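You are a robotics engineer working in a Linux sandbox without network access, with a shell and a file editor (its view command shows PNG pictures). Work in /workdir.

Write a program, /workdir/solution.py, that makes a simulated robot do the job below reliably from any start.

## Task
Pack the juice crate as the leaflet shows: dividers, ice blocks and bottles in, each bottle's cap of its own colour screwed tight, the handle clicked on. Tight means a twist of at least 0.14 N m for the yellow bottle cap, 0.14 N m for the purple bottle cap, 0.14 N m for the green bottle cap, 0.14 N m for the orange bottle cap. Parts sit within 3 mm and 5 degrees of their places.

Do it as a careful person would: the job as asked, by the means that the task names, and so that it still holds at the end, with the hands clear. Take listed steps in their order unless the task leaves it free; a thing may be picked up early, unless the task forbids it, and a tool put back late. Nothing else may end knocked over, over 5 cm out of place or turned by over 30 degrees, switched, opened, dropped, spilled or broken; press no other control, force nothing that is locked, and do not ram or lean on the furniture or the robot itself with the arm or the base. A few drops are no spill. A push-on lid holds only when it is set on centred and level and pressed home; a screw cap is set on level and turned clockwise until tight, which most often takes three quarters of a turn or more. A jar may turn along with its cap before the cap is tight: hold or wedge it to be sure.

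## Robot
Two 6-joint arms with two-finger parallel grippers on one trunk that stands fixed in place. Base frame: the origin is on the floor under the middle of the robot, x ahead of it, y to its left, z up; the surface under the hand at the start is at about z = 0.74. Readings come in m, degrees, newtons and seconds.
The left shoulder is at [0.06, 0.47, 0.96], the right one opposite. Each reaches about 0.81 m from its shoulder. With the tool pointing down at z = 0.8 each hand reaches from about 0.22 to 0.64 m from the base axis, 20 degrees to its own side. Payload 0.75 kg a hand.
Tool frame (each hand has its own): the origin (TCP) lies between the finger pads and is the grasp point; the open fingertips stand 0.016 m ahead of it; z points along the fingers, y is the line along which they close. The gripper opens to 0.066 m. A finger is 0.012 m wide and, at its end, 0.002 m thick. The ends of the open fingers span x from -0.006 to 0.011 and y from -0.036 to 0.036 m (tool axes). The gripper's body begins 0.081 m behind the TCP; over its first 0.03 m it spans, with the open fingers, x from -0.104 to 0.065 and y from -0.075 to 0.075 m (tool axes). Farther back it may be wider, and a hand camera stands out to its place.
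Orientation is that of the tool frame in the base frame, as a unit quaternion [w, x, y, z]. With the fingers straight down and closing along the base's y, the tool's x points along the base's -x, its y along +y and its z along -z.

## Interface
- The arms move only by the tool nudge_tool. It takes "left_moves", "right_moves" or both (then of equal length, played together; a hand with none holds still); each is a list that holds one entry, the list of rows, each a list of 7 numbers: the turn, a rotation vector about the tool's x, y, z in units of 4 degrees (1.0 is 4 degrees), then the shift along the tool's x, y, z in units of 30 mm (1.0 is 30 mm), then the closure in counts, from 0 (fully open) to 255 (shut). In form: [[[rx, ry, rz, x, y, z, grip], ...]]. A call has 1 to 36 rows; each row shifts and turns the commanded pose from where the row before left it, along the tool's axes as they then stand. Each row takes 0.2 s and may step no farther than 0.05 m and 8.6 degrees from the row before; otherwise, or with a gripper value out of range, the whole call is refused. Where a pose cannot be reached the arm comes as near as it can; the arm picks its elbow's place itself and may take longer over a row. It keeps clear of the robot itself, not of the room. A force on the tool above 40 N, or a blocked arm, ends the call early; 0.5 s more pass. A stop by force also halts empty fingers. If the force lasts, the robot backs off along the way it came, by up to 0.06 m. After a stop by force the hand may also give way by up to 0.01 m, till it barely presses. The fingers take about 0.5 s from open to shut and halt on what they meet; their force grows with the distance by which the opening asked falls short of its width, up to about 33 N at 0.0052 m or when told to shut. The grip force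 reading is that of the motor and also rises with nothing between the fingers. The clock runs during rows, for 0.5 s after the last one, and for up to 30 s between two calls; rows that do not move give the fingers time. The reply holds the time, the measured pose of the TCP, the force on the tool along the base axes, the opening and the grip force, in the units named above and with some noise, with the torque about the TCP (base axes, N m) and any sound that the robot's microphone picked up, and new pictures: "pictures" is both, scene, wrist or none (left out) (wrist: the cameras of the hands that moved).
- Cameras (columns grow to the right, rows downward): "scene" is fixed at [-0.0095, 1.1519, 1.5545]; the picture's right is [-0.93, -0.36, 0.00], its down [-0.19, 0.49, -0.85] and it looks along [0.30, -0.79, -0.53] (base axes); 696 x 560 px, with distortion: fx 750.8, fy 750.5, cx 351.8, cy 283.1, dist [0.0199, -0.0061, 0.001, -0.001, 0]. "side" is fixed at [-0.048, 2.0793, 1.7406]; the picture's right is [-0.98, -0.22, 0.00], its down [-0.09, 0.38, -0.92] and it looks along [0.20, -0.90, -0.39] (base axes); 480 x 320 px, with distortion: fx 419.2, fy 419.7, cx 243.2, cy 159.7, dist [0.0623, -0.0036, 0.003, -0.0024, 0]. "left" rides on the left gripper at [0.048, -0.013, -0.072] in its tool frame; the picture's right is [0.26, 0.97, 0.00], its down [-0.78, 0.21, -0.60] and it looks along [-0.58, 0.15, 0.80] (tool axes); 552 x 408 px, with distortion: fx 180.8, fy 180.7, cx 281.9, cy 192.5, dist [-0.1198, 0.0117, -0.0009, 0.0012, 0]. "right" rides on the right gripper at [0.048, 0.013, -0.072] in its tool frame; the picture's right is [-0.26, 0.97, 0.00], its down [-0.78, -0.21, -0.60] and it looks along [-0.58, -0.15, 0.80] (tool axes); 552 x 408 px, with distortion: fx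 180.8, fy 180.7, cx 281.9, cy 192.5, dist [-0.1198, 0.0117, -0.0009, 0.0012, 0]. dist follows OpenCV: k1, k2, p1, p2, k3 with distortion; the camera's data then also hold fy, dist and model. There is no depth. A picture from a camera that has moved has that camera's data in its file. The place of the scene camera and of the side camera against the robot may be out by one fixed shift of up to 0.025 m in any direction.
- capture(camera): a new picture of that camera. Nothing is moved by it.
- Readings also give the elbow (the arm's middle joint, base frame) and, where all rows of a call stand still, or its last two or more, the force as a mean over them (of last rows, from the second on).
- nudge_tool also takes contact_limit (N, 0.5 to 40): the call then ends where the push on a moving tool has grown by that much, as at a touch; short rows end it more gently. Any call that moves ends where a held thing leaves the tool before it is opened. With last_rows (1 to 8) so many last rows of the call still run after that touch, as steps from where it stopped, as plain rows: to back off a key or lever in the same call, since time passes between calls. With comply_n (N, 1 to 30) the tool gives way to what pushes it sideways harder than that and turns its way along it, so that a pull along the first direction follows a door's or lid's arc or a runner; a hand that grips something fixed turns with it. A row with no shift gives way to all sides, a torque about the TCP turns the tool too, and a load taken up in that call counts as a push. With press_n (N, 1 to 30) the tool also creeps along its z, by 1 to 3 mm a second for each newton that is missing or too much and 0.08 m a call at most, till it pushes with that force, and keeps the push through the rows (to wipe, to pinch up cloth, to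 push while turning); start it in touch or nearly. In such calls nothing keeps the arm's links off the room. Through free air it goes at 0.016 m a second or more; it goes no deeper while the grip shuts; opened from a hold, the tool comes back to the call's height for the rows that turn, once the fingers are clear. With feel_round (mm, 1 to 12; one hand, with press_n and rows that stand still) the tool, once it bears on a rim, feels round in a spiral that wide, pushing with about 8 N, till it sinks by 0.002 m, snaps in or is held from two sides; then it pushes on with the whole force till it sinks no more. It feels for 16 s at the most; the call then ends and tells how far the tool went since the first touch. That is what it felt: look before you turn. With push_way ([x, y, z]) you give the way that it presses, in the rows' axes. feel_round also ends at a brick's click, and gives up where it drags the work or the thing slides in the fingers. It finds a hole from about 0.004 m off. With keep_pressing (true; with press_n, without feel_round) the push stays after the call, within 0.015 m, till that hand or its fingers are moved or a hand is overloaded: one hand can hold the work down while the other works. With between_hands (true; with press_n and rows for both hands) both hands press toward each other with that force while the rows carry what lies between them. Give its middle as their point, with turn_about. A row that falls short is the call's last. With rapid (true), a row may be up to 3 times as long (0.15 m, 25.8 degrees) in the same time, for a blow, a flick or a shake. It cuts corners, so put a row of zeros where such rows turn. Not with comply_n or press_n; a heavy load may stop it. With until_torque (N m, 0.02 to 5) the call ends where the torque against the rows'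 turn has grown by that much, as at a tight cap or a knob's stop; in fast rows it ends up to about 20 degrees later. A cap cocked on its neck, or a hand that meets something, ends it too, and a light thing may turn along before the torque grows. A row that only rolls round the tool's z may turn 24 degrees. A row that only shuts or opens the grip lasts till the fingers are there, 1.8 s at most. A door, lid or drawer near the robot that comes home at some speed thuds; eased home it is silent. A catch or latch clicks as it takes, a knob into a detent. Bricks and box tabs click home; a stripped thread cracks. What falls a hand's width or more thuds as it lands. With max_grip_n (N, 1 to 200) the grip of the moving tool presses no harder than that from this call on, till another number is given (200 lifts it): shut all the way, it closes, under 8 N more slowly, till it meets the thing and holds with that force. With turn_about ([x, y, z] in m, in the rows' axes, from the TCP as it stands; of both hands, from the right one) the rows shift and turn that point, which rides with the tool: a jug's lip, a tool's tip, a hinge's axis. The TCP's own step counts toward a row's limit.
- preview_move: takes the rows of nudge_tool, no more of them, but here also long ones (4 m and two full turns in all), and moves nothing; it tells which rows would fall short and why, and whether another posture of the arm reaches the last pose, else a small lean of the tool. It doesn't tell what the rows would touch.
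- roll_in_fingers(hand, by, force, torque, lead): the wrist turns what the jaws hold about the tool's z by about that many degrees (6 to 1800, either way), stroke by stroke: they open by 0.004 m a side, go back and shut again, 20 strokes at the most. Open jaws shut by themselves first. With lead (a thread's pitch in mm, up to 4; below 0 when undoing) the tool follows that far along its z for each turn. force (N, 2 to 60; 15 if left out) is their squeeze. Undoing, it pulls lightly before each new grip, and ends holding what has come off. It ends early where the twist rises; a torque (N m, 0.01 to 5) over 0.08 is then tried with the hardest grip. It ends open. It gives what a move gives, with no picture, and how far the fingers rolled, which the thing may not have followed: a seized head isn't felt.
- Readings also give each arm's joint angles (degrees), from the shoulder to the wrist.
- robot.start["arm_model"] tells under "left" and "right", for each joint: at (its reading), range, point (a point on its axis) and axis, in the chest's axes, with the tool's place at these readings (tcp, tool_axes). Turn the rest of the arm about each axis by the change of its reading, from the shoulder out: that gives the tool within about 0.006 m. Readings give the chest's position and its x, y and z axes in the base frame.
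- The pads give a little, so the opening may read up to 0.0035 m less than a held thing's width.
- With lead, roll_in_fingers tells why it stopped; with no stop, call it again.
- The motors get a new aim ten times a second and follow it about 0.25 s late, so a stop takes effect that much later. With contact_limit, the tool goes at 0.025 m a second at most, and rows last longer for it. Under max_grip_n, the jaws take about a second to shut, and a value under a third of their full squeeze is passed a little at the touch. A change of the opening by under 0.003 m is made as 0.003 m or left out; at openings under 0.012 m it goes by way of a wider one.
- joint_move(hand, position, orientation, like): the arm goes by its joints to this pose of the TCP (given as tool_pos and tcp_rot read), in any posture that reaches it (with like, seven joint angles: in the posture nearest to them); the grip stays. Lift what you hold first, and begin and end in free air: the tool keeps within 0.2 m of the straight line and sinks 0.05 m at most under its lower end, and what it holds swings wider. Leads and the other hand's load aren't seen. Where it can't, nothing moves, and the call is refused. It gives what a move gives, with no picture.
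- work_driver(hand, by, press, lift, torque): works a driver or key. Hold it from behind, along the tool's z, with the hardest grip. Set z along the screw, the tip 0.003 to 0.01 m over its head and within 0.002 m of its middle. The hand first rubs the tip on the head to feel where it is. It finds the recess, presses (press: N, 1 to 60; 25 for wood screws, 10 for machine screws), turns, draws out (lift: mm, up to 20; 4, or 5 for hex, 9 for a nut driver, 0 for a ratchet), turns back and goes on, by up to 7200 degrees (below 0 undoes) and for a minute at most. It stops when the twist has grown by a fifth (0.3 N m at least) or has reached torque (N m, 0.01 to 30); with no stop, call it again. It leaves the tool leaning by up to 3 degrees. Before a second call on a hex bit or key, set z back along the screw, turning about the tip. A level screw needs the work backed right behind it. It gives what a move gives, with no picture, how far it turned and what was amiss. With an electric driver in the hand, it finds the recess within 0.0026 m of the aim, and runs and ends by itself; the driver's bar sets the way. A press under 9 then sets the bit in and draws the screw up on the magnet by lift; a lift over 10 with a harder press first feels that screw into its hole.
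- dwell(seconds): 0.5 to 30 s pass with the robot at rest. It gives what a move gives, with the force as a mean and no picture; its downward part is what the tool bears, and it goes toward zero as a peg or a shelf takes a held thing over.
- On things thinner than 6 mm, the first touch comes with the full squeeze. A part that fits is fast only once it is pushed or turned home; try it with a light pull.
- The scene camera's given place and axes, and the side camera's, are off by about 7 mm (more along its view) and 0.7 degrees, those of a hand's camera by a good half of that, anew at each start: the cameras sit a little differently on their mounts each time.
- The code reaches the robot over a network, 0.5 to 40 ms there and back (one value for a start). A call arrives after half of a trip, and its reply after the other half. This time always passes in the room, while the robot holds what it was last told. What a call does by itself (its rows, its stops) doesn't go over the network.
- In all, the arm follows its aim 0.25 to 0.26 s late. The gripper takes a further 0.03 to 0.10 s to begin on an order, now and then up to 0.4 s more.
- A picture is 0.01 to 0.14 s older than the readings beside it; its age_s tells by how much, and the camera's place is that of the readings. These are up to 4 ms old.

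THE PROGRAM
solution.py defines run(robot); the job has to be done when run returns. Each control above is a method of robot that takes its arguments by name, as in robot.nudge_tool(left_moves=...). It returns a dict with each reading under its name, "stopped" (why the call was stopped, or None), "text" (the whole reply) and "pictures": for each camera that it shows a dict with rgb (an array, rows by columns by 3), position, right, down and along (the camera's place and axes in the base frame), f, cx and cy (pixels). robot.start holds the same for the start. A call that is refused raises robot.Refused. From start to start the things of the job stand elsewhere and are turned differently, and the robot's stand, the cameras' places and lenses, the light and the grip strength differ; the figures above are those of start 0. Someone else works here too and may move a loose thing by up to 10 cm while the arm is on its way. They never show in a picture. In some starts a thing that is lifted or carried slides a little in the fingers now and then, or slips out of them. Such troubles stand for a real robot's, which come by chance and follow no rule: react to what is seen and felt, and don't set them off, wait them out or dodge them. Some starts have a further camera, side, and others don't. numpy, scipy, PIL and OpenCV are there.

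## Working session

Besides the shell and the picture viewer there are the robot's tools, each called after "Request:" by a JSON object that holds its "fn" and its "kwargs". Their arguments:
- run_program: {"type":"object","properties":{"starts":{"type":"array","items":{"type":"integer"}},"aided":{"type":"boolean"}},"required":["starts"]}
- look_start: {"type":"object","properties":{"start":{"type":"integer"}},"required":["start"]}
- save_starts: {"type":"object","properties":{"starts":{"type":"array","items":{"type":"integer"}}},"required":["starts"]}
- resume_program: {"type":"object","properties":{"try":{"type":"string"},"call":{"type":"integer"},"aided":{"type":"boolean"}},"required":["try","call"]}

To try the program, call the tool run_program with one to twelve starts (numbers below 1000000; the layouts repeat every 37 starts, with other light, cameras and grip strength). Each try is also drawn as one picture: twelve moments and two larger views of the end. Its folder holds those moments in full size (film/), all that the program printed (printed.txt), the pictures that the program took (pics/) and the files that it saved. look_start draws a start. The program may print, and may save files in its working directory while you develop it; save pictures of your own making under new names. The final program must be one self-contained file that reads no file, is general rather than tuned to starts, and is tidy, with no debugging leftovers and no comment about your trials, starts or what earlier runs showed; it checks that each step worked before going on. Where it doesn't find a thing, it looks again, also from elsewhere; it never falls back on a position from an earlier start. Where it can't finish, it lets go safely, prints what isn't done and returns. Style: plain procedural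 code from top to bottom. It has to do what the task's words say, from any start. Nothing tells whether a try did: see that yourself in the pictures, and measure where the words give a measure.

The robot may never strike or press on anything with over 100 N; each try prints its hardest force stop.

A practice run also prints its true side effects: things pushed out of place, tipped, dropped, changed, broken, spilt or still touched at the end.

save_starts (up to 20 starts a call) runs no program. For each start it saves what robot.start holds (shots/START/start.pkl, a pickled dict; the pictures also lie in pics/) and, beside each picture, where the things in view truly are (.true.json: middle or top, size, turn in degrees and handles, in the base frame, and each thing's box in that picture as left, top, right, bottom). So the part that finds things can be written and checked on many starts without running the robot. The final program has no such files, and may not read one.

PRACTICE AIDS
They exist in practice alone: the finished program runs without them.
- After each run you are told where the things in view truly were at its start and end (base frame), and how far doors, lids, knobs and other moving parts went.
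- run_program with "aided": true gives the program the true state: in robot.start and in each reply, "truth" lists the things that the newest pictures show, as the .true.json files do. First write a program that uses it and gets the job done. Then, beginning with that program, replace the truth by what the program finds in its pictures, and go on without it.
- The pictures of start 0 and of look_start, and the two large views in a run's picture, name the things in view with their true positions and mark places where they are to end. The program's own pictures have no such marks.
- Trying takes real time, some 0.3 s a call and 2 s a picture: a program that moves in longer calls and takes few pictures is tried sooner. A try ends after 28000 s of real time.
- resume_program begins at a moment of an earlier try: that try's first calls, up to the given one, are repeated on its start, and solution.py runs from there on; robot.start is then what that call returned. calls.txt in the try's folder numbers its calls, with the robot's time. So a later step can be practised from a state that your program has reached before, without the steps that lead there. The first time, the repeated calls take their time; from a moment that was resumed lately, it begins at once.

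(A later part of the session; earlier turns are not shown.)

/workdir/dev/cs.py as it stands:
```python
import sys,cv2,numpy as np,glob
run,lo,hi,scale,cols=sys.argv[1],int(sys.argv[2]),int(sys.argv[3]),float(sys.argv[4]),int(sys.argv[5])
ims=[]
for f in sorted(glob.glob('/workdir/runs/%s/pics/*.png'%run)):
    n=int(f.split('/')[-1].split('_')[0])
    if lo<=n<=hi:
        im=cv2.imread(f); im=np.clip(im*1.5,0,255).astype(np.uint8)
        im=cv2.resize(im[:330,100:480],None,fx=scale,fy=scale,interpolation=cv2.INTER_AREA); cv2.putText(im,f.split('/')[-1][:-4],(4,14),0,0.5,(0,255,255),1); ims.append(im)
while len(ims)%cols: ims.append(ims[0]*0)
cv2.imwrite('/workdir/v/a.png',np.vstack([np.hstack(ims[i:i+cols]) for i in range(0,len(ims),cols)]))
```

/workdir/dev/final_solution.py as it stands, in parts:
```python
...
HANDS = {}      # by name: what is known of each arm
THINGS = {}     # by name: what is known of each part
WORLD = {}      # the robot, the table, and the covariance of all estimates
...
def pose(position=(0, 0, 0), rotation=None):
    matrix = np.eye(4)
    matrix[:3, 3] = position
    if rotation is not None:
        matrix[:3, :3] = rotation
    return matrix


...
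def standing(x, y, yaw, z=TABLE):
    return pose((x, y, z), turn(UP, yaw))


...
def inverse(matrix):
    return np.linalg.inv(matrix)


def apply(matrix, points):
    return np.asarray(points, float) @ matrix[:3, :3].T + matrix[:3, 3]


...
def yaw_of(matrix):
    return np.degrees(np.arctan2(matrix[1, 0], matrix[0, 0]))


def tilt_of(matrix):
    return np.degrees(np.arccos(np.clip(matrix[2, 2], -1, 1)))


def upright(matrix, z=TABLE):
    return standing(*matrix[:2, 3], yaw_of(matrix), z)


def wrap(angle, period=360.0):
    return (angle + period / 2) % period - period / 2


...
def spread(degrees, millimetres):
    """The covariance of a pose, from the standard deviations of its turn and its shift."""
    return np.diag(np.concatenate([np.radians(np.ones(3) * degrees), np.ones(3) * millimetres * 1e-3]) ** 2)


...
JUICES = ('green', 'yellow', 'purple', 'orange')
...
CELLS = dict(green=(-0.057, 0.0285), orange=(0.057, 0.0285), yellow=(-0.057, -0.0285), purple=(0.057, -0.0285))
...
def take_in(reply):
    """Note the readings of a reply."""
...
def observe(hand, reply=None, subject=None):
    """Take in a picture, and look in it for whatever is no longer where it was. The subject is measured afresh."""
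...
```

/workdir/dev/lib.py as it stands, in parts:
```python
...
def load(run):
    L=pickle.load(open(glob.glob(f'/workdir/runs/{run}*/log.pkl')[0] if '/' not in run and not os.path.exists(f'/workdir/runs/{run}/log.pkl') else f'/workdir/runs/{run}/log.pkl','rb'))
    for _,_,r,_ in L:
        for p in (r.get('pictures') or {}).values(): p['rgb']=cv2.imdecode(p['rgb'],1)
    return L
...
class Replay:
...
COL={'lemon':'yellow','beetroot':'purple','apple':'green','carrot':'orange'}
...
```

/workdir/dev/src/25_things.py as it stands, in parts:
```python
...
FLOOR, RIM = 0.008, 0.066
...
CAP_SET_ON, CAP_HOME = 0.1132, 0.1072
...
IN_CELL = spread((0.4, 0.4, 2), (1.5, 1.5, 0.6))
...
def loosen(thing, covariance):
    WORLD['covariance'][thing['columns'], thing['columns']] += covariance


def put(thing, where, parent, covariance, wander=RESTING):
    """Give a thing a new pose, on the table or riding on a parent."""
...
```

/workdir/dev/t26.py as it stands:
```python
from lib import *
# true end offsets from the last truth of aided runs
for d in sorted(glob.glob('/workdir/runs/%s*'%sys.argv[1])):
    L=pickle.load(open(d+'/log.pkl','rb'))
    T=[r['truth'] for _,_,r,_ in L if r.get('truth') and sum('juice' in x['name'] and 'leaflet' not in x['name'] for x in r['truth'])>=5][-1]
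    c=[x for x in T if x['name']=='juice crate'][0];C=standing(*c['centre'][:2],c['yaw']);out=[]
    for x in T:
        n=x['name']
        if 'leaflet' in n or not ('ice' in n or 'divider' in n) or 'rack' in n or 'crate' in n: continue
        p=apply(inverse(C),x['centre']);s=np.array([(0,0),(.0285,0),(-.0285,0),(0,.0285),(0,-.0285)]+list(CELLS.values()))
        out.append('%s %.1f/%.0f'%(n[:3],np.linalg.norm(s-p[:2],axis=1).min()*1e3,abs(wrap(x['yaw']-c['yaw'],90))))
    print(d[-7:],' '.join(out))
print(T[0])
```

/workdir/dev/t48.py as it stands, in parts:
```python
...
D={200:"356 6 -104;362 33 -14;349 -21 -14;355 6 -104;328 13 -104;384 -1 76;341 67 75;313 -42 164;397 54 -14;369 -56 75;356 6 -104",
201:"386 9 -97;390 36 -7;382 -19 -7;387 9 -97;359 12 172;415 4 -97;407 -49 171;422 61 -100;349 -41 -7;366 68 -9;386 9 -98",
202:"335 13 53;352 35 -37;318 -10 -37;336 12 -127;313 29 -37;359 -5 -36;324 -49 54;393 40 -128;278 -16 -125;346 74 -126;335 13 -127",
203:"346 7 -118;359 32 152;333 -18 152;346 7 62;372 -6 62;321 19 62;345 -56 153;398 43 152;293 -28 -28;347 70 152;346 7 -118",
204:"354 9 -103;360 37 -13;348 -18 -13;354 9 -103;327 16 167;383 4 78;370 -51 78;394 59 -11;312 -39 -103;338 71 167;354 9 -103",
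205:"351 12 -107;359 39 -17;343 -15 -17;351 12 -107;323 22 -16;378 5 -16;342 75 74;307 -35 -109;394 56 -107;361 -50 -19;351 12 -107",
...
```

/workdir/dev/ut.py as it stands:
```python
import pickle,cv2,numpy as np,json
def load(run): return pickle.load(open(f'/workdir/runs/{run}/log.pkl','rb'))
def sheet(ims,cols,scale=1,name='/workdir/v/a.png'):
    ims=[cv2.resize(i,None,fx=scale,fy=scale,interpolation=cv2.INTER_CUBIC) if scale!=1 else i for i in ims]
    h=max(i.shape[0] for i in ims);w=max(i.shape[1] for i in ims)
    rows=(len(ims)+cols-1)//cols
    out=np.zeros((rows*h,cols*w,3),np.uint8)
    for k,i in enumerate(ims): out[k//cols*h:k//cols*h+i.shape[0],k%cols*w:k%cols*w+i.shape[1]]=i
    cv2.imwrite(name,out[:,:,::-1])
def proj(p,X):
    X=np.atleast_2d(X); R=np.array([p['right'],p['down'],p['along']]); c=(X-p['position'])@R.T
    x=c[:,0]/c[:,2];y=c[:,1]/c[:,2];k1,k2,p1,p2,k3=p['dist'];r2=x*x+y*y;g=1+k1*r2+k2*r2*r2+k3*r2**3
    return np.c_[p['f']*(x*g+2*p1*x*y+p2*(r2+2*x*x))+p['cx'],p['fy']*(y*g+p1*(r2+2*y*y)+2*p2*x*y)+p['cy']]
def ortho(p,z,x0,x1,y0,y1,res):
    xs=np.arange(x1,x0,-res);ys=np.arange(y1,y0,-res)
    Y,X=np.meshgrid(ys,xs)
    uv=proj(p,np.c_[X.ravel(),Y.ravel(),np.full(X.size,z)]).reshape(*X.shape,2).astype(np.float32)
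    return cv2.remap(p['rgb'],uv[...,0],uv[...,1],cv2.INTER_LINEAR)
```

View /workdir/v/a.png

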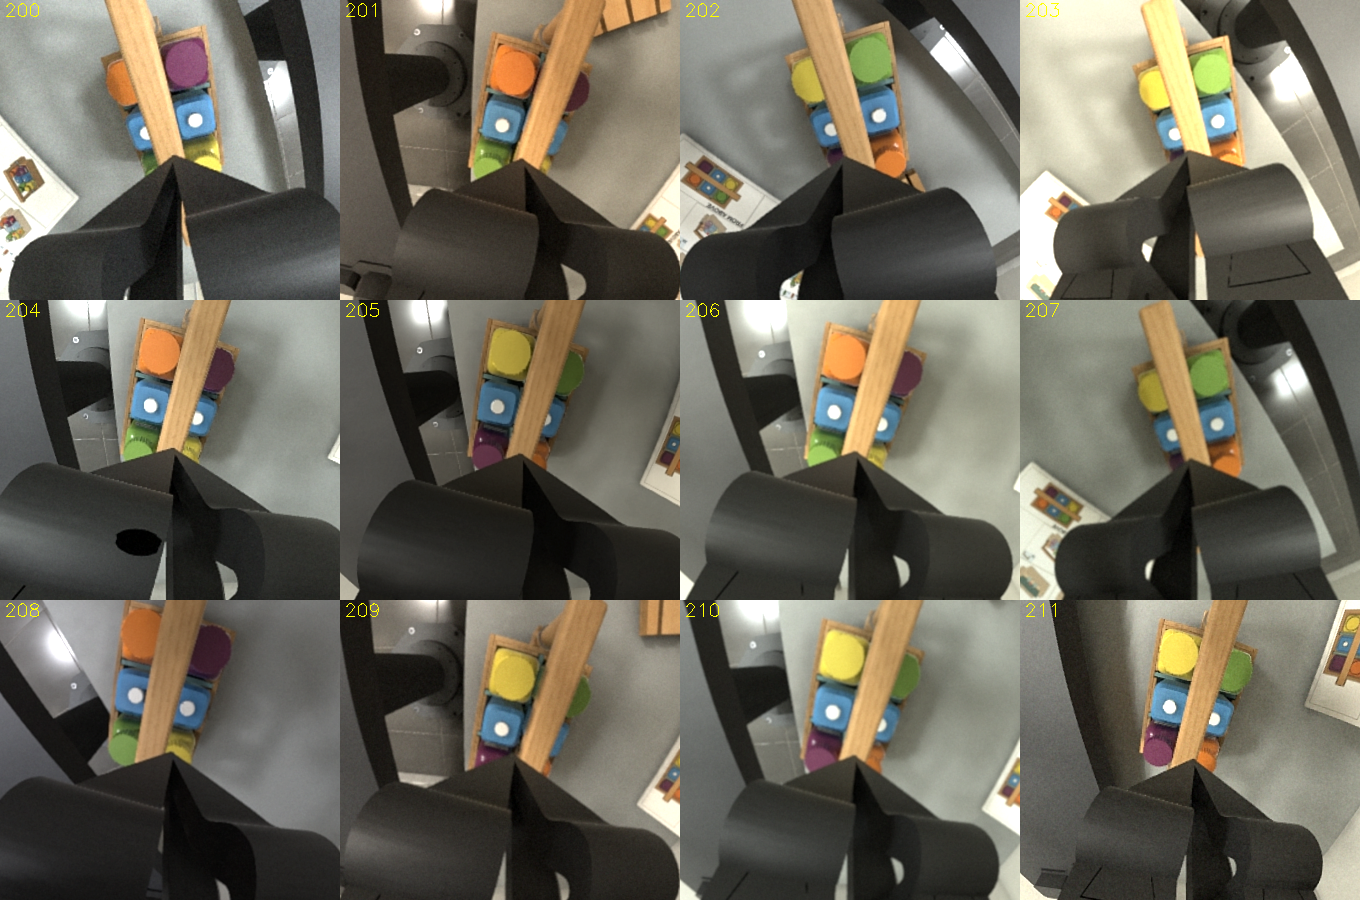

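View /workdir/runs/041_start209/film.png

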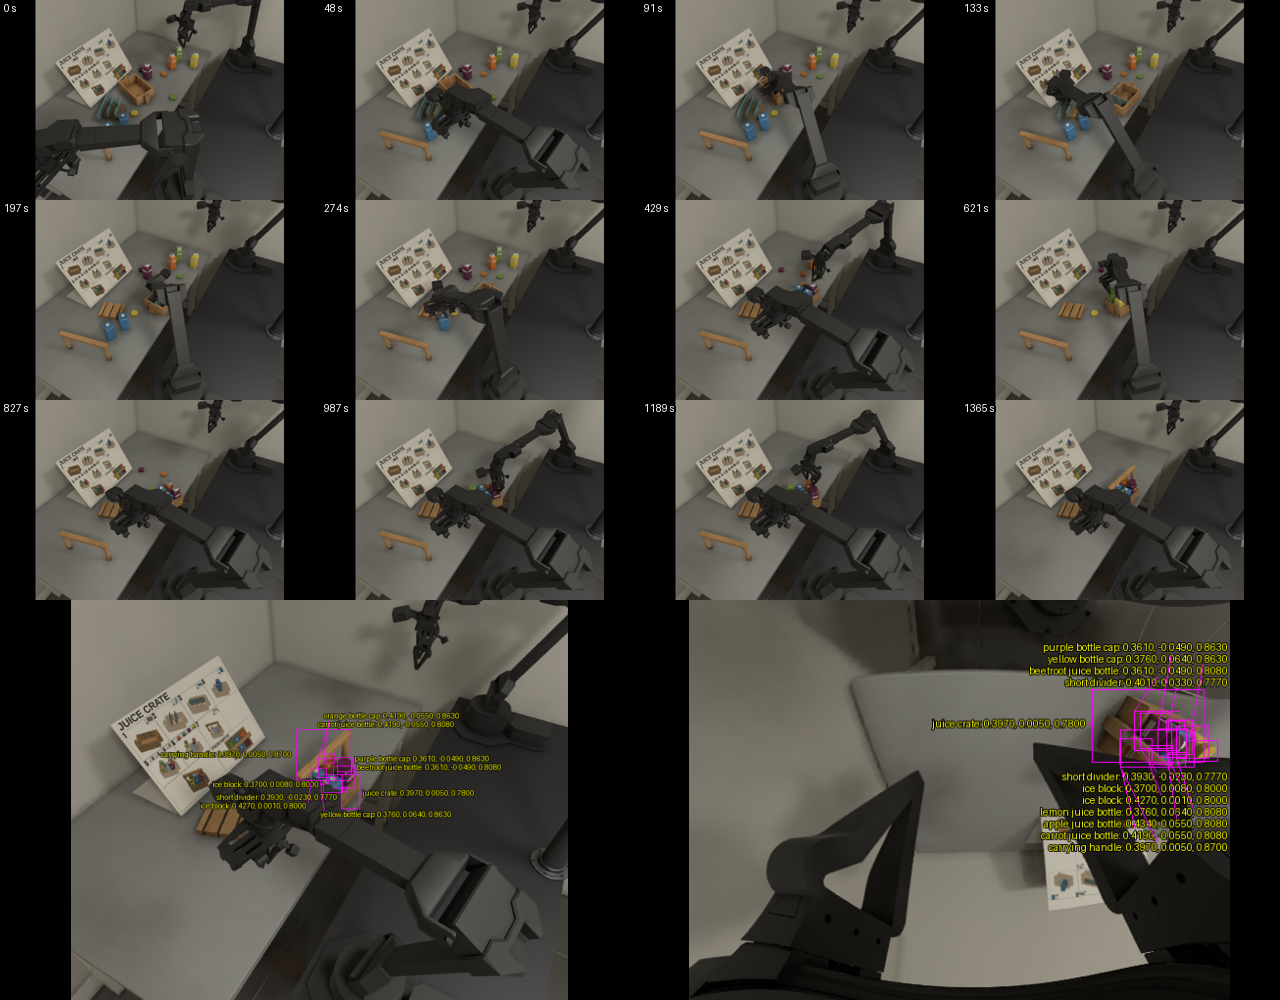

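```bash
cd /workdir/dev; cat > t49.py <<'EOF'
from lib import *
src=open('t48.py').read();exec(src[src.index('D={'):src.index('S=np')])
A=[]
for k,s in D.items():
    R=np.array([x.split() for x in s.split(';')],float);C=standing(*R[0,:2]*1e-3,R[0,2]);P=apply(inverse(C),np.c_[R[1:,:2]*1e-3,np.zeros(10)])[:,:2]*1e3
    print(k,'short',np.abs(P[:2,0]).round(1),'ice',*['(%.1f %.1f)'%tuple(p) for p in P[3:5]],'bottles',*['(%.1f %.1f)'%tuple(p) for p in P[5:9]]);A.append(np.abs(P))
print(np.mean(A,0).round(1).tolist())
L=pickle.load(open('/workdir/runs/039_start144/log.pkl','rb'));T=[r['truth'] for _,_,r,_ in L if r.get('truth')][-1];print([x for x in T if 'lemon' in x['name'] or 'crate' in x['name']][:2])
EOF
python t49.py; grep -n "CELLS\b" -A0 src/*.py | cut -c1-190; grep -n "def seats_for" -A16 src/25_things.py; grep -n "def crate_solids" -A16 src/15_shapes.py | cut -c1-150; grep -n "^IN_CELL\|^RESTING" src/*.py; python t26.py 039 | head -10
```

```text
200 short [27.6 27.9] ice (-0.0 -28.9) (0.0 28.9) bottles (-55.6 -29.3) (57.0 -30.1) (-56.5 28.2) (57.0 27.6)
201 short [27.3 28.3] ice (0.3 -27.2) (1.4 29.4) bottles (55.0 27.9) (-56.0 29.4) (54.1 -30.6) (-56.1 -27.0)
202 short [27.8 28.6] ice (-0.5 27.2) (0.1 -30.0) bottles (-56.1 -28.5) (56.5 -30.1) (-57.5 28.1) (55.3 27.9)
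203 short [28.2 28.2] ice (-0.7 29.1) (1.1 -27.7) bottles (56.1 28.7) (-56.2 29.0) (55.8 -30.4) (-56.1 -28.7)
204 short [28.6 27.7] ice (-0.7 -27.9) (-1.7 29.4) bottles (54.9 29.1) (-57.7 27.7) (56.2 -30.1) (-56.8 -29.5)
205 short [28.2 28.2] ice (-1.4 -29.7) (-1.2 27.9) bottles (-57.6 -27.0) (57.8 -28.3) (-54.6 28.3) (56.4 27.7)
206 short [28.5 27.5] ice (-1.2 28.1) (0.3 -28.5) bottles (56.6 29.0) (-59.4 28.2) (54.7 -29.8) (-56.6 -29.0)
207 short [28.2 28.6] ice (1.1 -27.3) (0.7 30.4) bottles (56.6 29.9) (-57.4 28.7) (57.4 -26.5) (-55.3 -28.1)
208 short [27.8 28.4] ice (-0.1 -28.4) (-1.3 28.6) bottles (55.0 29.1) (-58.0 30.3) (56.1 -27.9) (-56.2 -27.5)
209 short [28.3 28.3] ice (-0.3 27.2) (-0.3 -30.3) bottles (56.0 28.0) (-58.0 29.2) (54.1 -30.6) (-56.9 -29.1)
210 short [28.2 27.2] ice (-0.5 29.1) (-0.0 -27.2) bottles (-56.1 -28.6) (56.2 -29.9) (-56.6 27.7) (55.8 29.6)
211 short [27.9 27.9] ice (1.2 -27.6) (0.5 29.1) bottles (-56.5 -28.6) (55.6 -29.6) (-56.3 28.4) (57.5 28.9)
[[28.0, 0.4], [28.1, 0.3], [0.2, 0.7], [0.7, 28.1], [0.7, 28.9], [56.0, 28.6], [57.1, 29.2], [55.8, 28.9], [56.3, 28.4], [0.0, 0.0]]
[{'name': 'juice crate', 'centre': [0.346, 0.008, 0.78], 'size': [0.23, 0.129, 0.08], 'yaw': -102.0, 'tilt': 0, 'foot_top_z': [0.74, 0.82]}, {'name': 'lemon juice bottle', 'centre': [0.33, 0.068, 0.808], 'size': [0.048, 0.048, 0.121], 'yaw': 78.0, 'tilt': 0, 'foot_top_z': [0.748, 0.869]}]
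src/25_things.py:21:CELLS = dict(green=(-0.057, 0.0285), orange=(0.057, 0.0285), yellow=(-0.057, -0.0285), purple=(0.057, -0.0285))
--
src/25_things.py:468:        places, yaws = [(*CELLS[thing['name'].split()[0]], FLOOR)], (0, 90, 180, 270)
--
src/70_job.py:14:                      for x, y in CELLS.values()])
461:def seats_for(thing):
462-    """The poses in the crate's frame where a thing may go."""
463-    if thing['kind'] == 'short':
464-        places, yaws = [(-0.0285, 0, FLOOR), (0.0285, 0, FLOOR)], (90, 270)
465-    elif thing['kind'] == 'ice':
466-        places, yaws = [(0, -0.0285, FLOOR), (0, 0.0285, FLOOR)], (0, 90, 180, 270)
467-    elif thing['kind'] == 'bottle':
468-        places, yaws = [(*CELLS[thing['name'].split()[0]], FLOOR)], (0, 90, 180, 270)
469-    else:
470-        places, yaws = [(0, 0, RIM if thing['kind'] == 'handle' else FLOOR)], (0, 180)
471-    taken = [other['seat'][:3, 3] for other in known()
472-             if other is not thing and other['kind'] == thing['kind'] and other['seat'] is not None]
473-    return [pose(place, turn(UP, yaw)) for place in places for yaw in yaws
474-            if all(np.linalg.norm(other - place) > 0.02 for other in taken)]
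475-
476-
477-def nests(thing, others):
66:def crate_solids():
67-    solids = [box((-87.2, 87.2), (-58.6, 58.6), (0, 8), 'wood')]
68-    for side in (-1, 1):
69-        liner = (side * 54.6, side * 58.6)
70-        solids += [box((-93.2, 93.2), (side * 58.6, side * 64.6), (0, 66), 'wood'),
71-                   box((side * 87.2, side * 93.2), (-58.6, 58.6), (0, 66), 'wood'),
72-                   box((side * 93.2, side * 115.3), (-13.8, 13.8), (0, 66), 'wood'),
73-                   cylinder(4, (66, 80), 'steel', (side * 104, 0), 2),
74-                   box((-25.5, 25.5), liner, (8, 66), 'wood')]
75-        for end in (-1, 1):
76-            solids += [box((end * 31.5, end * 87.2), liner, (8, 66), 'wood'),
77-                       box((side * 83.2, side * 87.2), (end * 3, end * 54.6), (8, 66), 'wood')]
78-    return solids
79-
80-
81-def divider_solids(cuts, slot):
82-    """A board with slots between every other pair of cuts; slot is the range of heights left standing there."""
src/25_things.py:26:RESTING = spread((0, 0, 0.15), (0.15, 0.15, 0))
src/25_things.py:29:IN_CELL = spread((0.4, 0.4, 2), (1.5, 1.5, 0.6))
tart114 sho 0.6/0 sho 1.4/0 lon 1.0/0 ice 0.9/0 ice 0.9/1 lem 0.3/1 bee 1.2/3 app 1.1/0 car 0.7/1
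tart121 sho 0.8/0 sho 0.8/0 lon 1.4/0 ice 1.2/0 ice 1.4/1 lem 2.2/0 bee 1.7/1 app 1.5/1 car 1.5/2
tart124 sho 1.5/0 sho 0.8/0 lon 0.0/0 ice 2.8/1 ice 1.7/0 lem 1.5/1 bee 2.9/1 app 0.3/1 car 0.5/1
tart128 sho 0.4/0 sho 1.0/0 lon 1.0/0 ice 0.6/0 ice 1.8/0 lem 0.6/0 bee 1.9/0 app 1.5/0 car 1.5/0
tart131 sho 0.4/0 sho 1.3/0 lon 1.4/0 ice 1.6/1 ice 1.6/0 lem 0.8/0 bee 1.4/1 app 1.5/2 car 0.9/2
tart133 sho 1.4/0 sho 0.9/0 lon 0.0/1 ice 0.4/0 ice 0.6/0 lem 2.1/1 bee 0.1/0 app 0.9/1 car 0.9/1
tart137 sho 1.0/0 sho 0.9/0 lon 1.0/0 ice 1.0/1 ice 0.6/1 lem 1.3/0 bee 2.2/1 app 1.2/0 car 1.0/1
tart139 sho 1.2/0 sho 0.3/0 lon 1.4/0 ice 1.2/1 ice 0.9/1 lem 1.1/0 bee 1.4/1 app 0.6/0 car 0.6/1
tart141 sho 1.1/0 sho 1.1/0 lon 0.0/0 ice 1.2/0 ice 2.0/0 lem 0.4/0 bee 1.5/0 app 2.8/0 car 0.6/2
tart144 sho 0.9/0 sho 0.1/0 lon 1.0/0 ice 1.3/0 ice 1.5/1 lem 1.7/0 bee 1.7/0 app 0.9/1 car 0.3/2
```

```bash
cd /workdir/dev; cat > t50.py <<'EOF'
from lib import *
# belief and truth of the bottles and blocks in the crate's frame, at the start of each late step
def table(d,verbose):
    L=pickle.load(open(d+'/log.pkl','rb'));N=open(d+'/notes.txt').read().splitlines()
    marks=[(int(n.split()[0]),' '.join(n.split()[3:])) for n in N if ' STEP ' in n and ('straight' in n or 'handle' in n)]+[(len(L)-2,'end')]
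    S=np.array([(0,.0285),(0,-.0285)]+list(CELLS.values()));out=[]
    for i,name in marks:
        T={}
        for _,_,r,_ in L[i-8:i+1]:
            if r.get('truth') and sum('juice' in x['name'] and 'leaflet' not in x['name'] for x in r['truth'])>=5: T=r['truth']
        if not T: continue
        c=[x for x in T if x['name']=='juice crate'][0];st=L[i+1][3]['things'];B=st['crate']['pose'];C=standing(*c['centre'][:2],yaw_of(B)+wrap(c['yaw']-yaw_of(B),180));row=[]
        for n in [j+' bottle' for j in JUICES]+['first ice block','second ice block']:
            b=apply(inverse(B),st[n]['pose'][:3,3])[:2];s=S[np.linalg.norm(S-b,axis=1).argmin()]
            t=min([apply(inverse(C),x['centre'])[:2] for x in T if x['name'].endswith(('bottle','block'))],key=lambda p:np.linalg.norm(p-s));row.append(np.r_[b-s,t-s]*1e3)
        out.append(row)
        if verbose: print('%-14s'%name[8:20],' | '.join('%4.1f %4.1f /%4.1f %4.1f'%tuple(x) for x in row))
    return np.array(out[-1])
table('/workdir/runs/039_start124',1)
E=np.array([table(d,0) for d in sorted(glob.glob('/workdir/runs/03[59]_*')) if '141' not in d])
print(E.shape,'belief rms',np.sqrt((E[...,:2]**2).sum(-1).mean(0)),'truth rms',np.sqrt((E[...,2:]**2).sum(-1).mean(0)),'diff rms',np.sqrt(((E[...,2:]-E[...,:2])**2).sum(-1).mean(0)))
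print('belief mean',E[...,:2].mean(0).round(1).tolist());print('truth mean',E[...,2:].mean(0).round(1).tolist())
print('belief max',np.sort(np.linalg.norm(E[...,:2],axis=-1).ravel())[-8:],'truth max',np.sort(np.linalg.norm(E[...,2:],axis=-1).ravel())[-8:])
EOF
python t50.py; sed -n '/STEP set the green/,/STEP click/p' ../runs/039_start124/notes.txt | grep "square\|STEP" | cut -c1-110; grep -n "^JUICES" src/*.py; tail -95 ../runs/041_start201/calls.txt | head -3; tail -95 ../runs/041_start209/calls.txt | head -3; grep roll ../runs/041_start20[19]/calls.txt | awk '{print $1}' | cut -d: -f2 | tr '\n' ' '
```

```text
green bottle    3.1 -0.5 / 2.3  0.1 |  0.5 -0.3 / 0.5  0.3 |  0.7 -1.6 / 0.3 -1.2 | -0.2 -0.4 /-0.5 -0.3 |  0.8  0.4 / 0.5  0.6 |  0.7  0.8 / 0.6  2.0
yellow bottl   -0.3 -0.4 / 0.1  0.3 |  0.2  0.3 / 0.5  0.3 |  0.4 -1.5 / 0.3 -1.2 | -0.0 -0.4 /-0.5 -0.3 |  0.4  0.5 / 0.5  0.6 |  0.3  1.0 / 0.6  2.0
purple bottl   -0.2 -0.4 / 0.1  0.3 |  0.3 -0.0 / 0.5  0.3 |  0.4 -1.4 / 0.3 -1.2 | -0.0 -0.4 /-0.5 -0.3 |  0.4  0.5 / 0.5  0.6 |  0.3  1.0 / 0.6  2.0
orange bottl    0.1  0.3 / 0.1  0.3 |  0.4  0.2 / 0.5  0.3 |  0.5  0.9 / 1.4  1.4 | -0.1 -0.4 /-0.5 -0.3 |  0.7  0.5 / 0.5  0.6 |  0.4  1.2 / 0.6  2.0
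e handle on     0.1  0.2 / 0.1  0.3 |  0.4  0.1 / 0.5  0.3 |  0.3  0.9 / 1.4  1.4 | -0.2 -0.3 /-0.5 -0.3 |  0.7  0.5 / 0.5  0.6 |  0.4  1.2 / 0.6  2.0
               -0.0 -0.1 / 0.1  0.3 |  0.6 -0.2 / 1.4  0.6 |  0.7  1.3 / 2.3  1.8 | -0.2  0.8 / 0.5  0.1 |  0.7  0.2 / 1.4  1.0 | -0.0  1.7 / 1.6  2.3
(21, 6, 4) belief rms [0.97 1.14 0.88 1.11 0.98 1.26] truth rms [1.38 1.38 1.51 1.17 1.24 1.36] diff rms [0.82 0.93 1.1  0.78 0.66 1.05]
belief mean [[0.4, 0.1], [0.5, -0.6], [-0.0, -0.1], [-0.4, 0.3], [0.1, -0.1], [-0.0, 0.1]]
truth mean [[0.7, 0.3], [1.0, -0.2], [0.2, -0.5], [-0.4, -0.1], [0.1, -0.3], [0.1, 0.1]]
belief max [1.76 1.77 1.8  1.82 1.84 1.94 2.27 2.6 ] truth max [2.12 2.16 2.17 2.23 2.31 2.31 2.81 2.93]
508 1319s STEP set the green bottle straight
510 1329s square green bottle [0.2 0.1 0.2 -2.2 0.9 -0.4] 0.851
521 1345s square green bottle [-0.1 0.3 -1.6 1.2 1.4 -0.2] 0.882
531 1360s square green bottle [-0.0 0.1 1.0 0.3 0.4 -0.0] 0.887
531 1360s STEP set the yellow bottle straight
532 1362s square yellow bottle [-0.09 0.04 0.93 -0.35 0.03 0.55] 0.951
532 1362s STEP set the purple bottle straight
534 1372s square purple bottle [0.2 -0.3 -1.1 0.9 -2.0 0.0] 0.874
546 1388s square purple bottle [-0.1 0.2 1.3 0.5 0.9 -0.4] 0.726
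546 1388s STEP set the orange bottle straight
547 1390s square orange bottle [-0.04 0.02 0.62 0.18 0.31 0.18] 0.502
547 1390s STEP click the handle on
src/25_things.py:17:JUICES = ('green', 'yellow', 'purple', 'orange')
508 1328.3 s nudge_tool
509 1329.3 s nudge_tool
510 1330.2 s nudge_tool
455 1119.9 s nudge_tool
456 1124.6 s nudge_tool
457 1126.8 s nudge_tool
297 304 313 320 355 364 374 381 422 432 439 446 483 493 502 512 265 274 281 291 327 334 344 351 391 401 411 418 454 461 470 477 487 
```

```bash
cd /workdir/runs; cat 041_start201/pics/$(ls 041_start201/pics | grep json | tail -1) | tr -d ' \n' | cut -c1-420; echo; python - <<'EOF'
import glob,json,numpy as np
for k,last in ((201,512),(209,487)):
    C=[l.split() for l in open(f'/workdir/runs/041_start{k}/calls.txt')];print(k,' '.join('%s:%.0f'%(c[0],float(c[1])-float(p[1])) for p,c in zip(C[last-1:],C[last:]) if float(c[1])-float(p[1])>2.2))
    F=sorted(glob.glob(f'/workdir/runs/041_start{k}/pics/*.json'))[-(36 if k==201 else 26):];out=[]
    for f in F:
        j=json.load(open(f));j=j.get('camera',j) if isinstance(j.get('camera'),dict) else j;p,r,d,a=[np.array(j[x]) for x in ('position','right','down','along')];s=1 if 'left' in f else -1
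        M=np.array([[.26*s,.97,0],[-.78,.21*s,-.6],[-.58,.15*s,.8]]);R=np.array([r,d,a]).T@M;t=p-R@np.array([.048,-.013*s,-.072])
        out.append('%s%s(%.0f %.0f %.0f)'%(f.split('/')[-1][:3],'L' if s>0 else 'R',*t*1e3))
    print(' '.join(out))
EOF
```

```text
{"position":[0.367,0.0727,1.0665],"right":[0.9972,0.0699,0.0274],"down":[0.0412,-0.8149,0.578],"along":[0.0628,-0.5752,-0.8156],"f":180.8,"cx":281.9,"cy":192.5,"fy":180.7,"dist":[-0.1198,0.0117,-0.0009,0.0012,0],"model":"radial","age_s":0.018}

201 523:5 524:5 532:2 552:2 564:6 565:5 567:5 575:6 576:6 579:2 589:3 594:5 598:4 599:2 601:5
562L(365 72 898) 570L(364 71 915) 572L(364 71 921) 573L(364 73 894) 579L(363 72 911) 581R(345 -34 916) 582R(346 -35 916) 583R(347 -37 894) 590R(349 -38 911) 591R(348 -37 914) 592R(348 -36 897) 601R(351 -41 910) 602R(345 -36 917) 603R(347 -34 896) 610R(350 -38 914) 611R(350 -35 919) 612R(348 -36 898) 620R(351 -39 914) 621R(406 -44 918) 623L(422 61 917) 624L(365 72 916) 625L(483 370 913) 626L(483 371 890) 632L(487 371 894) 633L(383 9 1011) 635L(383 10 1011) 636R(454 -122 903) 642L(384 9 948) 643R(454 -122 903) 645L(384 10 949) 646R(454 -122 903) 647L(383 10 933) 648R(454 -122 903) 651L(381 8 977) 653L(378 13 978) 658L(372 25 993)
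209 500:4 502:3 508:3 511:6 512:5 513:2 514:6 515:5 517:5 518:4 526:7 527:5 530:2 535:3 540:5 545:4 546:2 548:5
535R(369 -33 919) 536R(370 -33 900) 544R(367 -28 922) 545R(365 -31 916) 546R(366 -31 898) 554R(366 -31 920) 555R(310 -42 858) 557R(310 -42 848) 566R(377 -91 856) 568L(430 57 915) 569L(371 64 915) 571R(358 -42 919) 572R(415 -48 919) 574L(534 478 910) 575L(533 479 892) 581L(538 477 893) 582L(390 7 1023) 585L(390 7 1022) 586R(466 -126 907) 590L(393 5 953) 591R(466 -126 907) 592L(394 5 934) 593R(467 -126 907) 596L(394 5 975) 598L(381 16 977) 603L(375 26 994)
```

```bash
cd /workdir; cat > solution.py <<'EOF'
def run(robot):
    pass
EOF
sed -n 510,519p runs/041_start209/calls.txt | tr '\n' ';'; cd dev; python cs.py 041_start201 581 620 0.55 5
```

```text
510 1270.3 s nudge_tool;511 1276.6 s nudge_tool;512 1281.6 s nudge_tool;513 1283.8 s nudge_tool;514 1289.3 s nudge_tool;515 1294.1 s nudge_tool;516 1296.0 s nudge_tool;517 1301.3 s nudge_tool;518 1305.1 s nudge_tool;519 1306.4 s nudge_tool;
```

Request:
{"fn": "resume_program", "kwargs": {"try": "041_start209", "call": 513, "aided": true}}

```text
start 209: the program ran to its end; ended at 1284 s after 0 calls; force stops 0; side effects: none; picture: runs/042_start209/film.png
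truly, at the start (base frame, m): juice crate middle [0.562, 0.024, 0.78], turned 159.0 degrees; short divider middle [0.562, 0.206, 0.775], turned -71.0 degrees; short divider middle [0.602, 0.22, 0.775], turned -71.0 degrees; long divider middle [0.641, 0.234, 0.775], turned -71.0 degrees; ice block middle [0.504, 0.354, 0.792], turned -111.0 degrees; ice block middle [0.475, 0.272, 0.792], turned -137.0 degrees; lemon juice bottle middle [0.357, -0.398, 0.8], turned 91.0 degrees; beetroot juice bottle middle [0.578, -0.131, 0.8], turned 176.0 degrees; apple juice bottle middle [0.484, -0.41, 0.8], turned 39.0 degrees; carrot juice bottle middle [0.486, -0.305, 0.8], turned -24.0 degrees; yellow bottle cap middle [0.48, 0.173, 0.748], turned -9.0 degrees; purple bottle cap middle [0.654, -0.175, 0.748], turned 16.0 degrees; green bottle cap middle [0.349, -0.045, 0.748], turned 116.0 degrees; orange bottle cap middle [0.498, -0.21, 0.748], turned 41.0 degrees; carrying handle middle [0.536, 0.476, 0.804], turned 12.0 degrees
truly, at the end (base frame, m): juice crate middle [0.394, 0.009, 0.78], turned 83.0 degrees; short divider middle [0.398, 0.037, 0.777], turned -7.0 degrees; short divider middle [0.39, -0.019, 0.777], turned -7.0 degrees; long divider middle [0.393, 0.009, 0.777], turned -97.0 degrees; ice block middle [0.367, 0.012, 0.8], turned -97.0 degrees; ice block middle [0.424, 0.006, 0.8], turned -97.0 degrees; lemon juice bottle middle [0.373, 0.068, 0.808], turned 83.0 degrees; beetroot juice bottle middle [0.358, -0.045, 0.808], turned 172.0 degrees; apple juice bottle middle [0.431, 0.06, 0.808], turned -7.0 degrees; carrot juice bottle middle [0.416, -0.051, 0.808], turned -8.0 degrees; yellow bottle cap middle [0.373, 0.068, 0.863], turned -42.0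 degrees; purple bottle cap middle [0.358, -0.045, 0.863], turned 44.0 degrees; green bottle cap middle [0.431, 0.06, 0.863], turned -158.0 degrees; orange bottle cap middle [0.416, -0.051, 0.863], turned 67.0 degrees; carrying handle middle [0.536, 0.476, 0.804], turned 12.0 degrees; divider rack middle [0.599, 0.219, 0.751], turned -71.0 degrees
```

```bash
cd /workdir; cp dev/final_solution.py solution.py; md5sum solution.py
```

```text
73b2af734c031dcc3150a09686a604a9  solution.py
```

View /workdir/v/a.png

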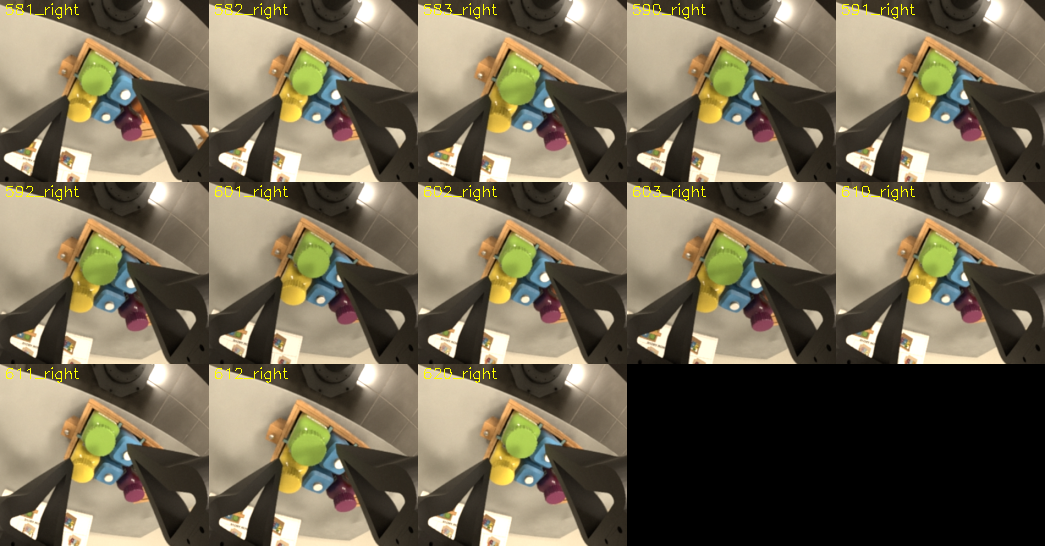

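```bash
cd /workdir/dev; cat > t51.py <<'EOF'
from lib import *
S=np.array([(0,.0285),(0,-.0285)]+list(CELLS.values()));rows=[];counts=[]
for d in sorted(sum([glob.glob('/workdir/runs/%s_*'%b) for b in sys.argv[1:]],[])):
    L=pickle.load(open(d+'/log.pkl','rb'));N=[n.split() for n in open(d+'/notes.txt').read().splitlines() if ' square ' in n or ' STEP ' in n]
    def off(i,name):
        st=L[i+1][3]['things'];B=st['crate']['pose'];b=apply(inverse(B),st[name]['pose'][:3,3])[:2];s=S[np.linalg.norm(S-b,axis=1).argmin()]
        return B[:3,:3]@np.r_[b-s,0]*1e3,wrap(yaw_of(st[name]['pose'])-yaw_of(B),90)
    k=0
    for a,b in zip(N,N[1:]):
        if a[2]=='square' and b[2]=='STEP': counts.append(k);k=0
        if a[2]==b[2]=='square':
            k+=1;name=' '.join(a[3:6] if a[4]=='ice' else a[3:5]);i,j=int(a[0]),int(b[0]);h='left' if 'left_moves' in L[j][1] else 'right'
            g=[m for m in range(i+1,j) if 255 in [r[6] for r in L[m][1].get(h+'_moves',[[]])[0]]]
            R=L[g[0]+1][3]['hands'][h]['pose'];o0,y0=off(g[0]-1,name);o1,y1=off(j,name);cap=L[g[0]][3]['things'][name]['pose']
            e=[(R[:3,:3].T@(L[m+1][3]['hands'][h]['pose'][:3,3]-cap[:3,3]+o0*1e-3))[:2]*1e3 for m in (g[0]-1,g[0],g[-1],g[-1]+1)]
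            rows.append(np.r_[a[4]=='ice',(R[:3,:3].T@o0)[:2],(R[:3,:3].T@o1)[:2],y0,y1,*e])
R=np.array(rows);print('rounds',np.bincount(counts))
for ice in (0,1):
    Q=R[R[:,0]==ice];print('ice' if ice else 'bottle',len(Q),'rms before',np.sqrt((Q[:,1:3]**2).mean(0)),'after',np.sqrt((Q[:,3:5]**2).mean(0)),'mean after',Q[:,3:5].mean(0),'yaw',np.sqrt((Q[:,5:7]**2).mean(0)))
    for ax in (0,1):
        X=np.c_[Q[:,1+ax],Q[:,7+ax],Q[:,11+ax]-Q[:,9+ax]+Q[:,1+ax],np.ones(len(Q))];c=np.linalg.lstsq(X,Q[:,3+ax],rcond=None)[0]
        print('  axis','xy'[ax],'after = [before, hand before grip, move error, 1] .',c,'resid %.2f'%np.std(Q[:,3+ax]-X@c),'sd',X.std(0)[:3],'mean',X.mean(0)[:3])
EOF
python t51.py 035 038 039; grep -n "def settle" -A10 src/30_arms.py
```

```text
rounds [ 78 135  10   2]
bottle 144 rms before [1.1  1.11] after [0.65 0.86] mean after [-0.18 -0.2 ] yaw [4.66 0.61]
  axis x after = [before, hand before grip, move error, 1] . [ 0.04  0.01  0.26 -0.15] resid 0.58 sd [1.09 1.67 0.85] mean [ 0.12  0.14 -0.12]
  axis y after = [before, hand before grip, move error, 1] . [-0.    0.11  0.38 -0.11] resid 0.63 sd [1.1  1.53 1.22] mean [-0.16 -0.07 -0.23]
ice 17 rms before [1.5  1.12] after [0.83 1.03] mean after [-0.28  0.22] yaw [0.51 0.32]
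  axis x after = [before, hand before grip, move error, 1] . [ 0.24 -0.01  0.53 -0.33] resid 0.69 sd [1.49 1.59 0.64] mean [0.1  0.3  0.05]
  axis y after = [before, hand before grip, move error, 1] . [-0.38  0.47  0.87  0.12] resid 0.50 sd [1.12 1.38 0.87] mean [0.01 0.03 0.1 ]
169:def settle(hand, goal, tolerance=0.001, tries=4):
170-    """Trim the tool onto a pose that it is close to."""
171-    for _ in range(tries):
172-        distance, angle = apart(hand['pose'], goal)
173-        if distance < tolerance and angle < tolerance * 500:
174-            break
175-        follow(hand, line(hand['pose'], goal, 0.01), pause=1)
176-
177-
178-def roll(hand, **options):
179-    reply = take_in(WORLD['robot'].roll_in_fingers(hand=hand['name'], force=20, **options))
```

```bash
cd /workdir/dev; cat > t52.py <<'EOF'
from lib import *
rows=[];info=[]
for d in sorted(sum([glob.glob('/workdir/runs/%s_*'%b) for b in sys.argv[1:]],[])):
    L=pickle.load(open(d+'/log.pkl','rb'));N=[n.split() for n in open(d+'/notes.txt').read().splitlines() if ' square ' in n or ' STEP ' in n]
    for p,a in zip(N,N[1:]):
        if p[2]=='STEP': step=p
        if a[2]!='square' or a[4]=='ice': continue
        i=int(a[0]);name=' '.join(a[3:5]);T=L[i][2].get('truth') or [];h='left' if 'left_moves' in L[i][1] else 'right';S=L[i+1][3];st=S['things'];B=st['crate']['pose']
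        c=[x for x in T if x['name']=='juice crate'];t=[x for x in T if x['name'].endswith('juice bottle') and COL[x['name'].split()[0]]==a[3]]
        if not c or not t: continue
        c,t=c[0],t[0];C=standing(*c['centre'][:2],yaw_of(B)+wrap(c['yaw']-yaw_of(B),180));e=apply(inverse(B),st[name]['pose'][:3,3])-apply(inverse(C),t['centre']);e[2]=0
        R=S['hands'][h]['pose'][:3,:3];s=np.sign(CELLS[a[3]]);cap=apply(inverse(st[name]['pose']),st[a[3]+' cap']['pose'][:3,3])
        rows.append(np.r_[(R.T@B[:3,:3]@e)[:2]*1e3,e[:2]*s*1e3,p[2]=='square','straight' in step,h=='left',float(a[-1]),tilt_of(st[name]['pose']),np.linalg.norm(cap[:2])*1e3,st['crate']['support']]);info.append((d[14:],i,name))
R=np.array(rows)
for n,m in (('after roll',(R[:,4]==0)&(R[:,5]==0)),('first check',(R[:,4]==0)&(R[:,5]==1)),('after squaring',R[:,4]==1),('left',R[:,6]==1),('right',R[:,6]==0)):
    print(n,m.sum(),'tool mean',R[m,:2].mean(0),'sd',R[m,:2].std(0),'| outward mean',R[m,2:4].mean(0))
for k in np.argsort(-np.linalg.norm(R[:,:2],axis=1))[:8]: print(info[k],R[k])
print('tilt',R[:,8].mean(),'cap off',R[:,9].mean())
EOF
python t52.py 035 038 039; grep -n "^def measure" -A48 src/25_things.py src/20_see.py | cut -d- -f3- | cut -c1-150
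```

```text
after roll 91 tool mean [-0.04 -0.21] sd [0.91 0.7 ] | outward mean [-0.14 -0.44]
first check 88 tool mean [ 0.29 -0.1 ] sd [0.64 0.65] | outward mean [ 0.2  -0.21]
after squaring 144 tool mean [ 0.01 -0.14] sd [0.84 0.61] | outward mean [-0.01 -0.24]
left 172 tool mean [ 0.32 -0.14] sd [0.64 0.63] | outward mean [ 0.11 -0.2 ]
right 151 tool mean [-0.21 -0.16] sd [0.91 0.66] | outward mean [-0.11 -0.4 ]
('035_start94', 413, 'purple bottle') [-2.99 -0.5  -2.33 -1.93  0.    0.    0.    0.58  0.65  0.09  0.85]
('039_start121', 533, 'purple bottle') [-3.02  0.19 -2.71 -1.35  1.    1.    0.    0.62  0.72  0.28  0.91]
('035_start87', 552, 'purple bottle') [-2.31  1.31 -2.56 -0.71  1.    1.    0.    0.78  0.39  0.25  0.95]
('035_start97', 502, 'purple bottle') [-1.68  1.85 -2.5   0.16  0.    1.    0.    0.8   0.91  0.43  0.9 ]
('035_start88', 459, 'purple bottle') [-2.48  0.03 -2.11 -1.32  0.    0.    0.    0.64  0.75  0.17  0.93]
('038_start36', 252, 'green bottle') [-2.07 -1.03 -1.25 -1.94  0.    0.    0.    0.23  0.28  0.1   0.85]
('035_start91', 494, 'purple bottle') [ 1.92 -1.23 -0.1  -2.28  1.    1.    1.    0.85  0.05  1.34  0.92]
('035_start90', 293, 'green bottle') [-1.83 -1.22 -0.98 -1.98  0.    0.    0.    0.23  0.48  0.16  0.87]
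tilt 0.20529879639586054 cap off 0.29025537118869116
src/25_things.py:263:def measure(view):
    """Bring the hand and all known things into line with a picture."""
    for hand in HANDS.values():
        hand['slopes'] = error_slopes(hand)
    for thing in known():
        loosen(thing, thing['wander'])
    things = [thing for thing in known() if not is_lost(thing)]
    WORLD['covariance'] = fit(view, things, things, [*HANDS.values(), *THINGS.values()], WORLD['covariance'])
    refresh()


def seen(thing):
    """Whether the last picture showed a thing where it is thought to be."""
    return thing['expected'] > 6 and thing['support'] > 0.5


def missed(thing):
    """Whether the last picture should have shown a thing, and did not."""
    return thing['expected'] > 12 and thing['support'] < 0.3 and thing['filled'] < 0.45


# ---------------------------------------------------------------- finding things

CELL = 0.005
GRID = np.stack(np.meshgrid(np.arange(0.12, 0.82, CELL), np.arange(-0.8, 0.75, CELL), indexing='ij'), -1)


def assembly(thing):
    """The shape of a thing with all that rides on it."""
    solids = []
    for part in THINGS.values():
        if rides_on(part, thing):
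            frame = np.eye(4)
            for node in lineage(part)[:-len(lineage(thing))]:
                frame = node['local'] @ frame
            solids += [placed(solid, frame) for solid in part['shape']['solids']]
    return shape(solids)


def colour_plan(views, frees, colour, height):
    """A plan of the table at a height: above zero where the pictures show the colour, below where they do not."""
    points = np.c_[GRID.reshape(-1, 2), np.full(GRID.size // 2, TABLE + height)]
    total, count = np.zeros((2, *GRID.shape[:2]), np.float32)
    for view, free in zip(views, frees):
        pixels, shown = in_sight(view, points, free)
        shown = (shown & (np.linalg.norm(points - view['camera'][:3, 3], axis=1) < 0.6)).reshape(total.shape)
        total += (sample(colour_map(view, colour), pixels.reshape(GRID.shape)) - 0.3) * shown
        count += shown
    return cv2.GaussianBlur(total / np.maximum(count, 1), (0, 0), 0.6)
```

```bash
cd /workdir/dev; sed -n 1,14p t37.py | cut -c1-200; grep -n "^def put" -A14 src/25_things.py | cut -d- -f2-; cat > t53.py <<'EOF'
import lib
from lib import *
G=lib.__dict__;G['note']=lambda *a:None
def trial(d,L,ck,i,colour,mode):
    h,t,w=pickle.load(open('%s/state_%d.pkl'%(d,ck),'rb'));HANDS.clear();THINGS.clear();HANDS.update(h);THINGS.update(t);R=Replay(L);WORLD.update(w,robot=R)
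    for k in range(ck+1,i+1): take_in(L[k][2])
    hand=HANDS['left' if 'left_moves' in L[i][1] else 'right'];crate,b,cap=THINGS['crate'],THINGS[colour+' bottle'],THINGS[colour+' cap']
    if mode==0: loosen(b,IN_CELL)
    else:
        put(b,crate['pose']@upright(inverse(crate['pose'])@b['pose']@pose((0,0,0.12)),FLOOR),crate,spread((0.05,0.05,2),(1.5,1.5,0.15)))
        if mode==2: put(cap,b['pose']@pose((0,0,CAP_HOME)),b,spread((0.3,0.3,0),(0.15,0.15,0.4)))
    observe(hand,L[i][2],cap);T=L[i][2]['truth'];B=crate['pose']
    c=[x for x in T if x['name']=='juice crate'];t=[x for x in T if x['name'].endswith('juice bottle') and COL[x['name'].split()[0]]==colour]
    c,t=c[0],t[0];C=standing(*c['centre'][:2],yaw_of(B)+wrap(c['yaw']-yaw_of(B),180));e=apply(inverse(B),b['pose'][:3,3])-apply(inverse(C),t['centre']);e[2]=0
    return np.r_[(hand['pose'][:3,:3].T@B[:3,:3]@e)[:2]*1e3,wrap(yaw_of(b['pose'])-t['yaw'],90),t['tilt'],cap['support']]
out=[];info=[]
for d in sorted(sum([glob.glob('/workdir/runs/%s_*'%b) for b in sys.argv[1:]],[])):
    L=load(d[14:]);N=[n.split() for n in open(d+'/notes.txt').read().splitlines() if ' square ' in n or ' STEP ' in n]
    for p,a in zip(N,N[1:]):
        if p[2]=='STEP' and 'straight' in p and a[2]=='square': out.append([trial(d,L,int(p[0]),int(a[0]),a[3],m) for m in range(3)]);info.append((d[14:],a[3]))
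E=np.array(out);print(E.shape,'true tilts',E[...,3].max())
for m in range(3): print(m,'mean',E[:,m,:3].mean(0),'sd',E[:,m,:3].std(0),'worst',np.sort(np.linalg.norm(E[:,m,:2],axis=1))[-5:],'support',E[:,m,4].mean().round(2),E[:,m,4].min().round(2))
EOF
python t53.py 035 038 039
```

```text
from t24 import *
def views_between(L,lo,hi):
    V=[]
    for j in range(lo,hi+1):
        r=L[j][2]
        for name in (r.get('pictures') or {}):
            st=L[j+1][3]
            for n,h in HANDS.items(): h.update(st['hands'][n]);h['width']=r[n+'_width']
            V.append(view_of(HANDS[name],r))
    return V
def whiteness(thing,where,view):
    top=coloured_body(thing)[:,2].max()
    spots=apply(where,lattice((-2,2),(-2,2),[top*1e3+4]))
    pixels,shown=in_sight(view,spots)
126:def put(thing, where, parent, covariance, wander=RESTING):
    """Give a thing a new pose, on the table or riding on a parent."""
    thing.update(parent=parent, local=inverse(parent['pose']) @ where if parent else where, wander=wander, lost=False)
    WORLD['covariance'][thing['columns']] = 0
    WORLD['covariance'][:, thing['columns']] = 0
    loosen(thing, covariance)
    refresh()


def lose(thing):
    """Keep no more of a thing's pose than where to begin looking for it."""
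    put(thing, upright(thing['pose']), None, NEW_PLACE)
    thing.update(lost=True, seat=None)


(88, 3, 5) true tilts 0.0
0 mean [ 0.29 -0.1   0.07] sd [0.64 0.65 1.1 ] worst [1.81 1.96 2.06 2.13 2.5 ] support 0.96 0.7
1 mean [ 0.21 -0.11  0.06] sd [0.62 0.61 1.09] worst [1.66 1.85 1.88 1.95 2.24] support 0.96 0.7
2 mean [ 0.05 -0.02  0.12] sd [0.5  0.52 1.1 ] worst [1.36 1.37 1.48 1.5  1.71] support 0.95 0.7
```

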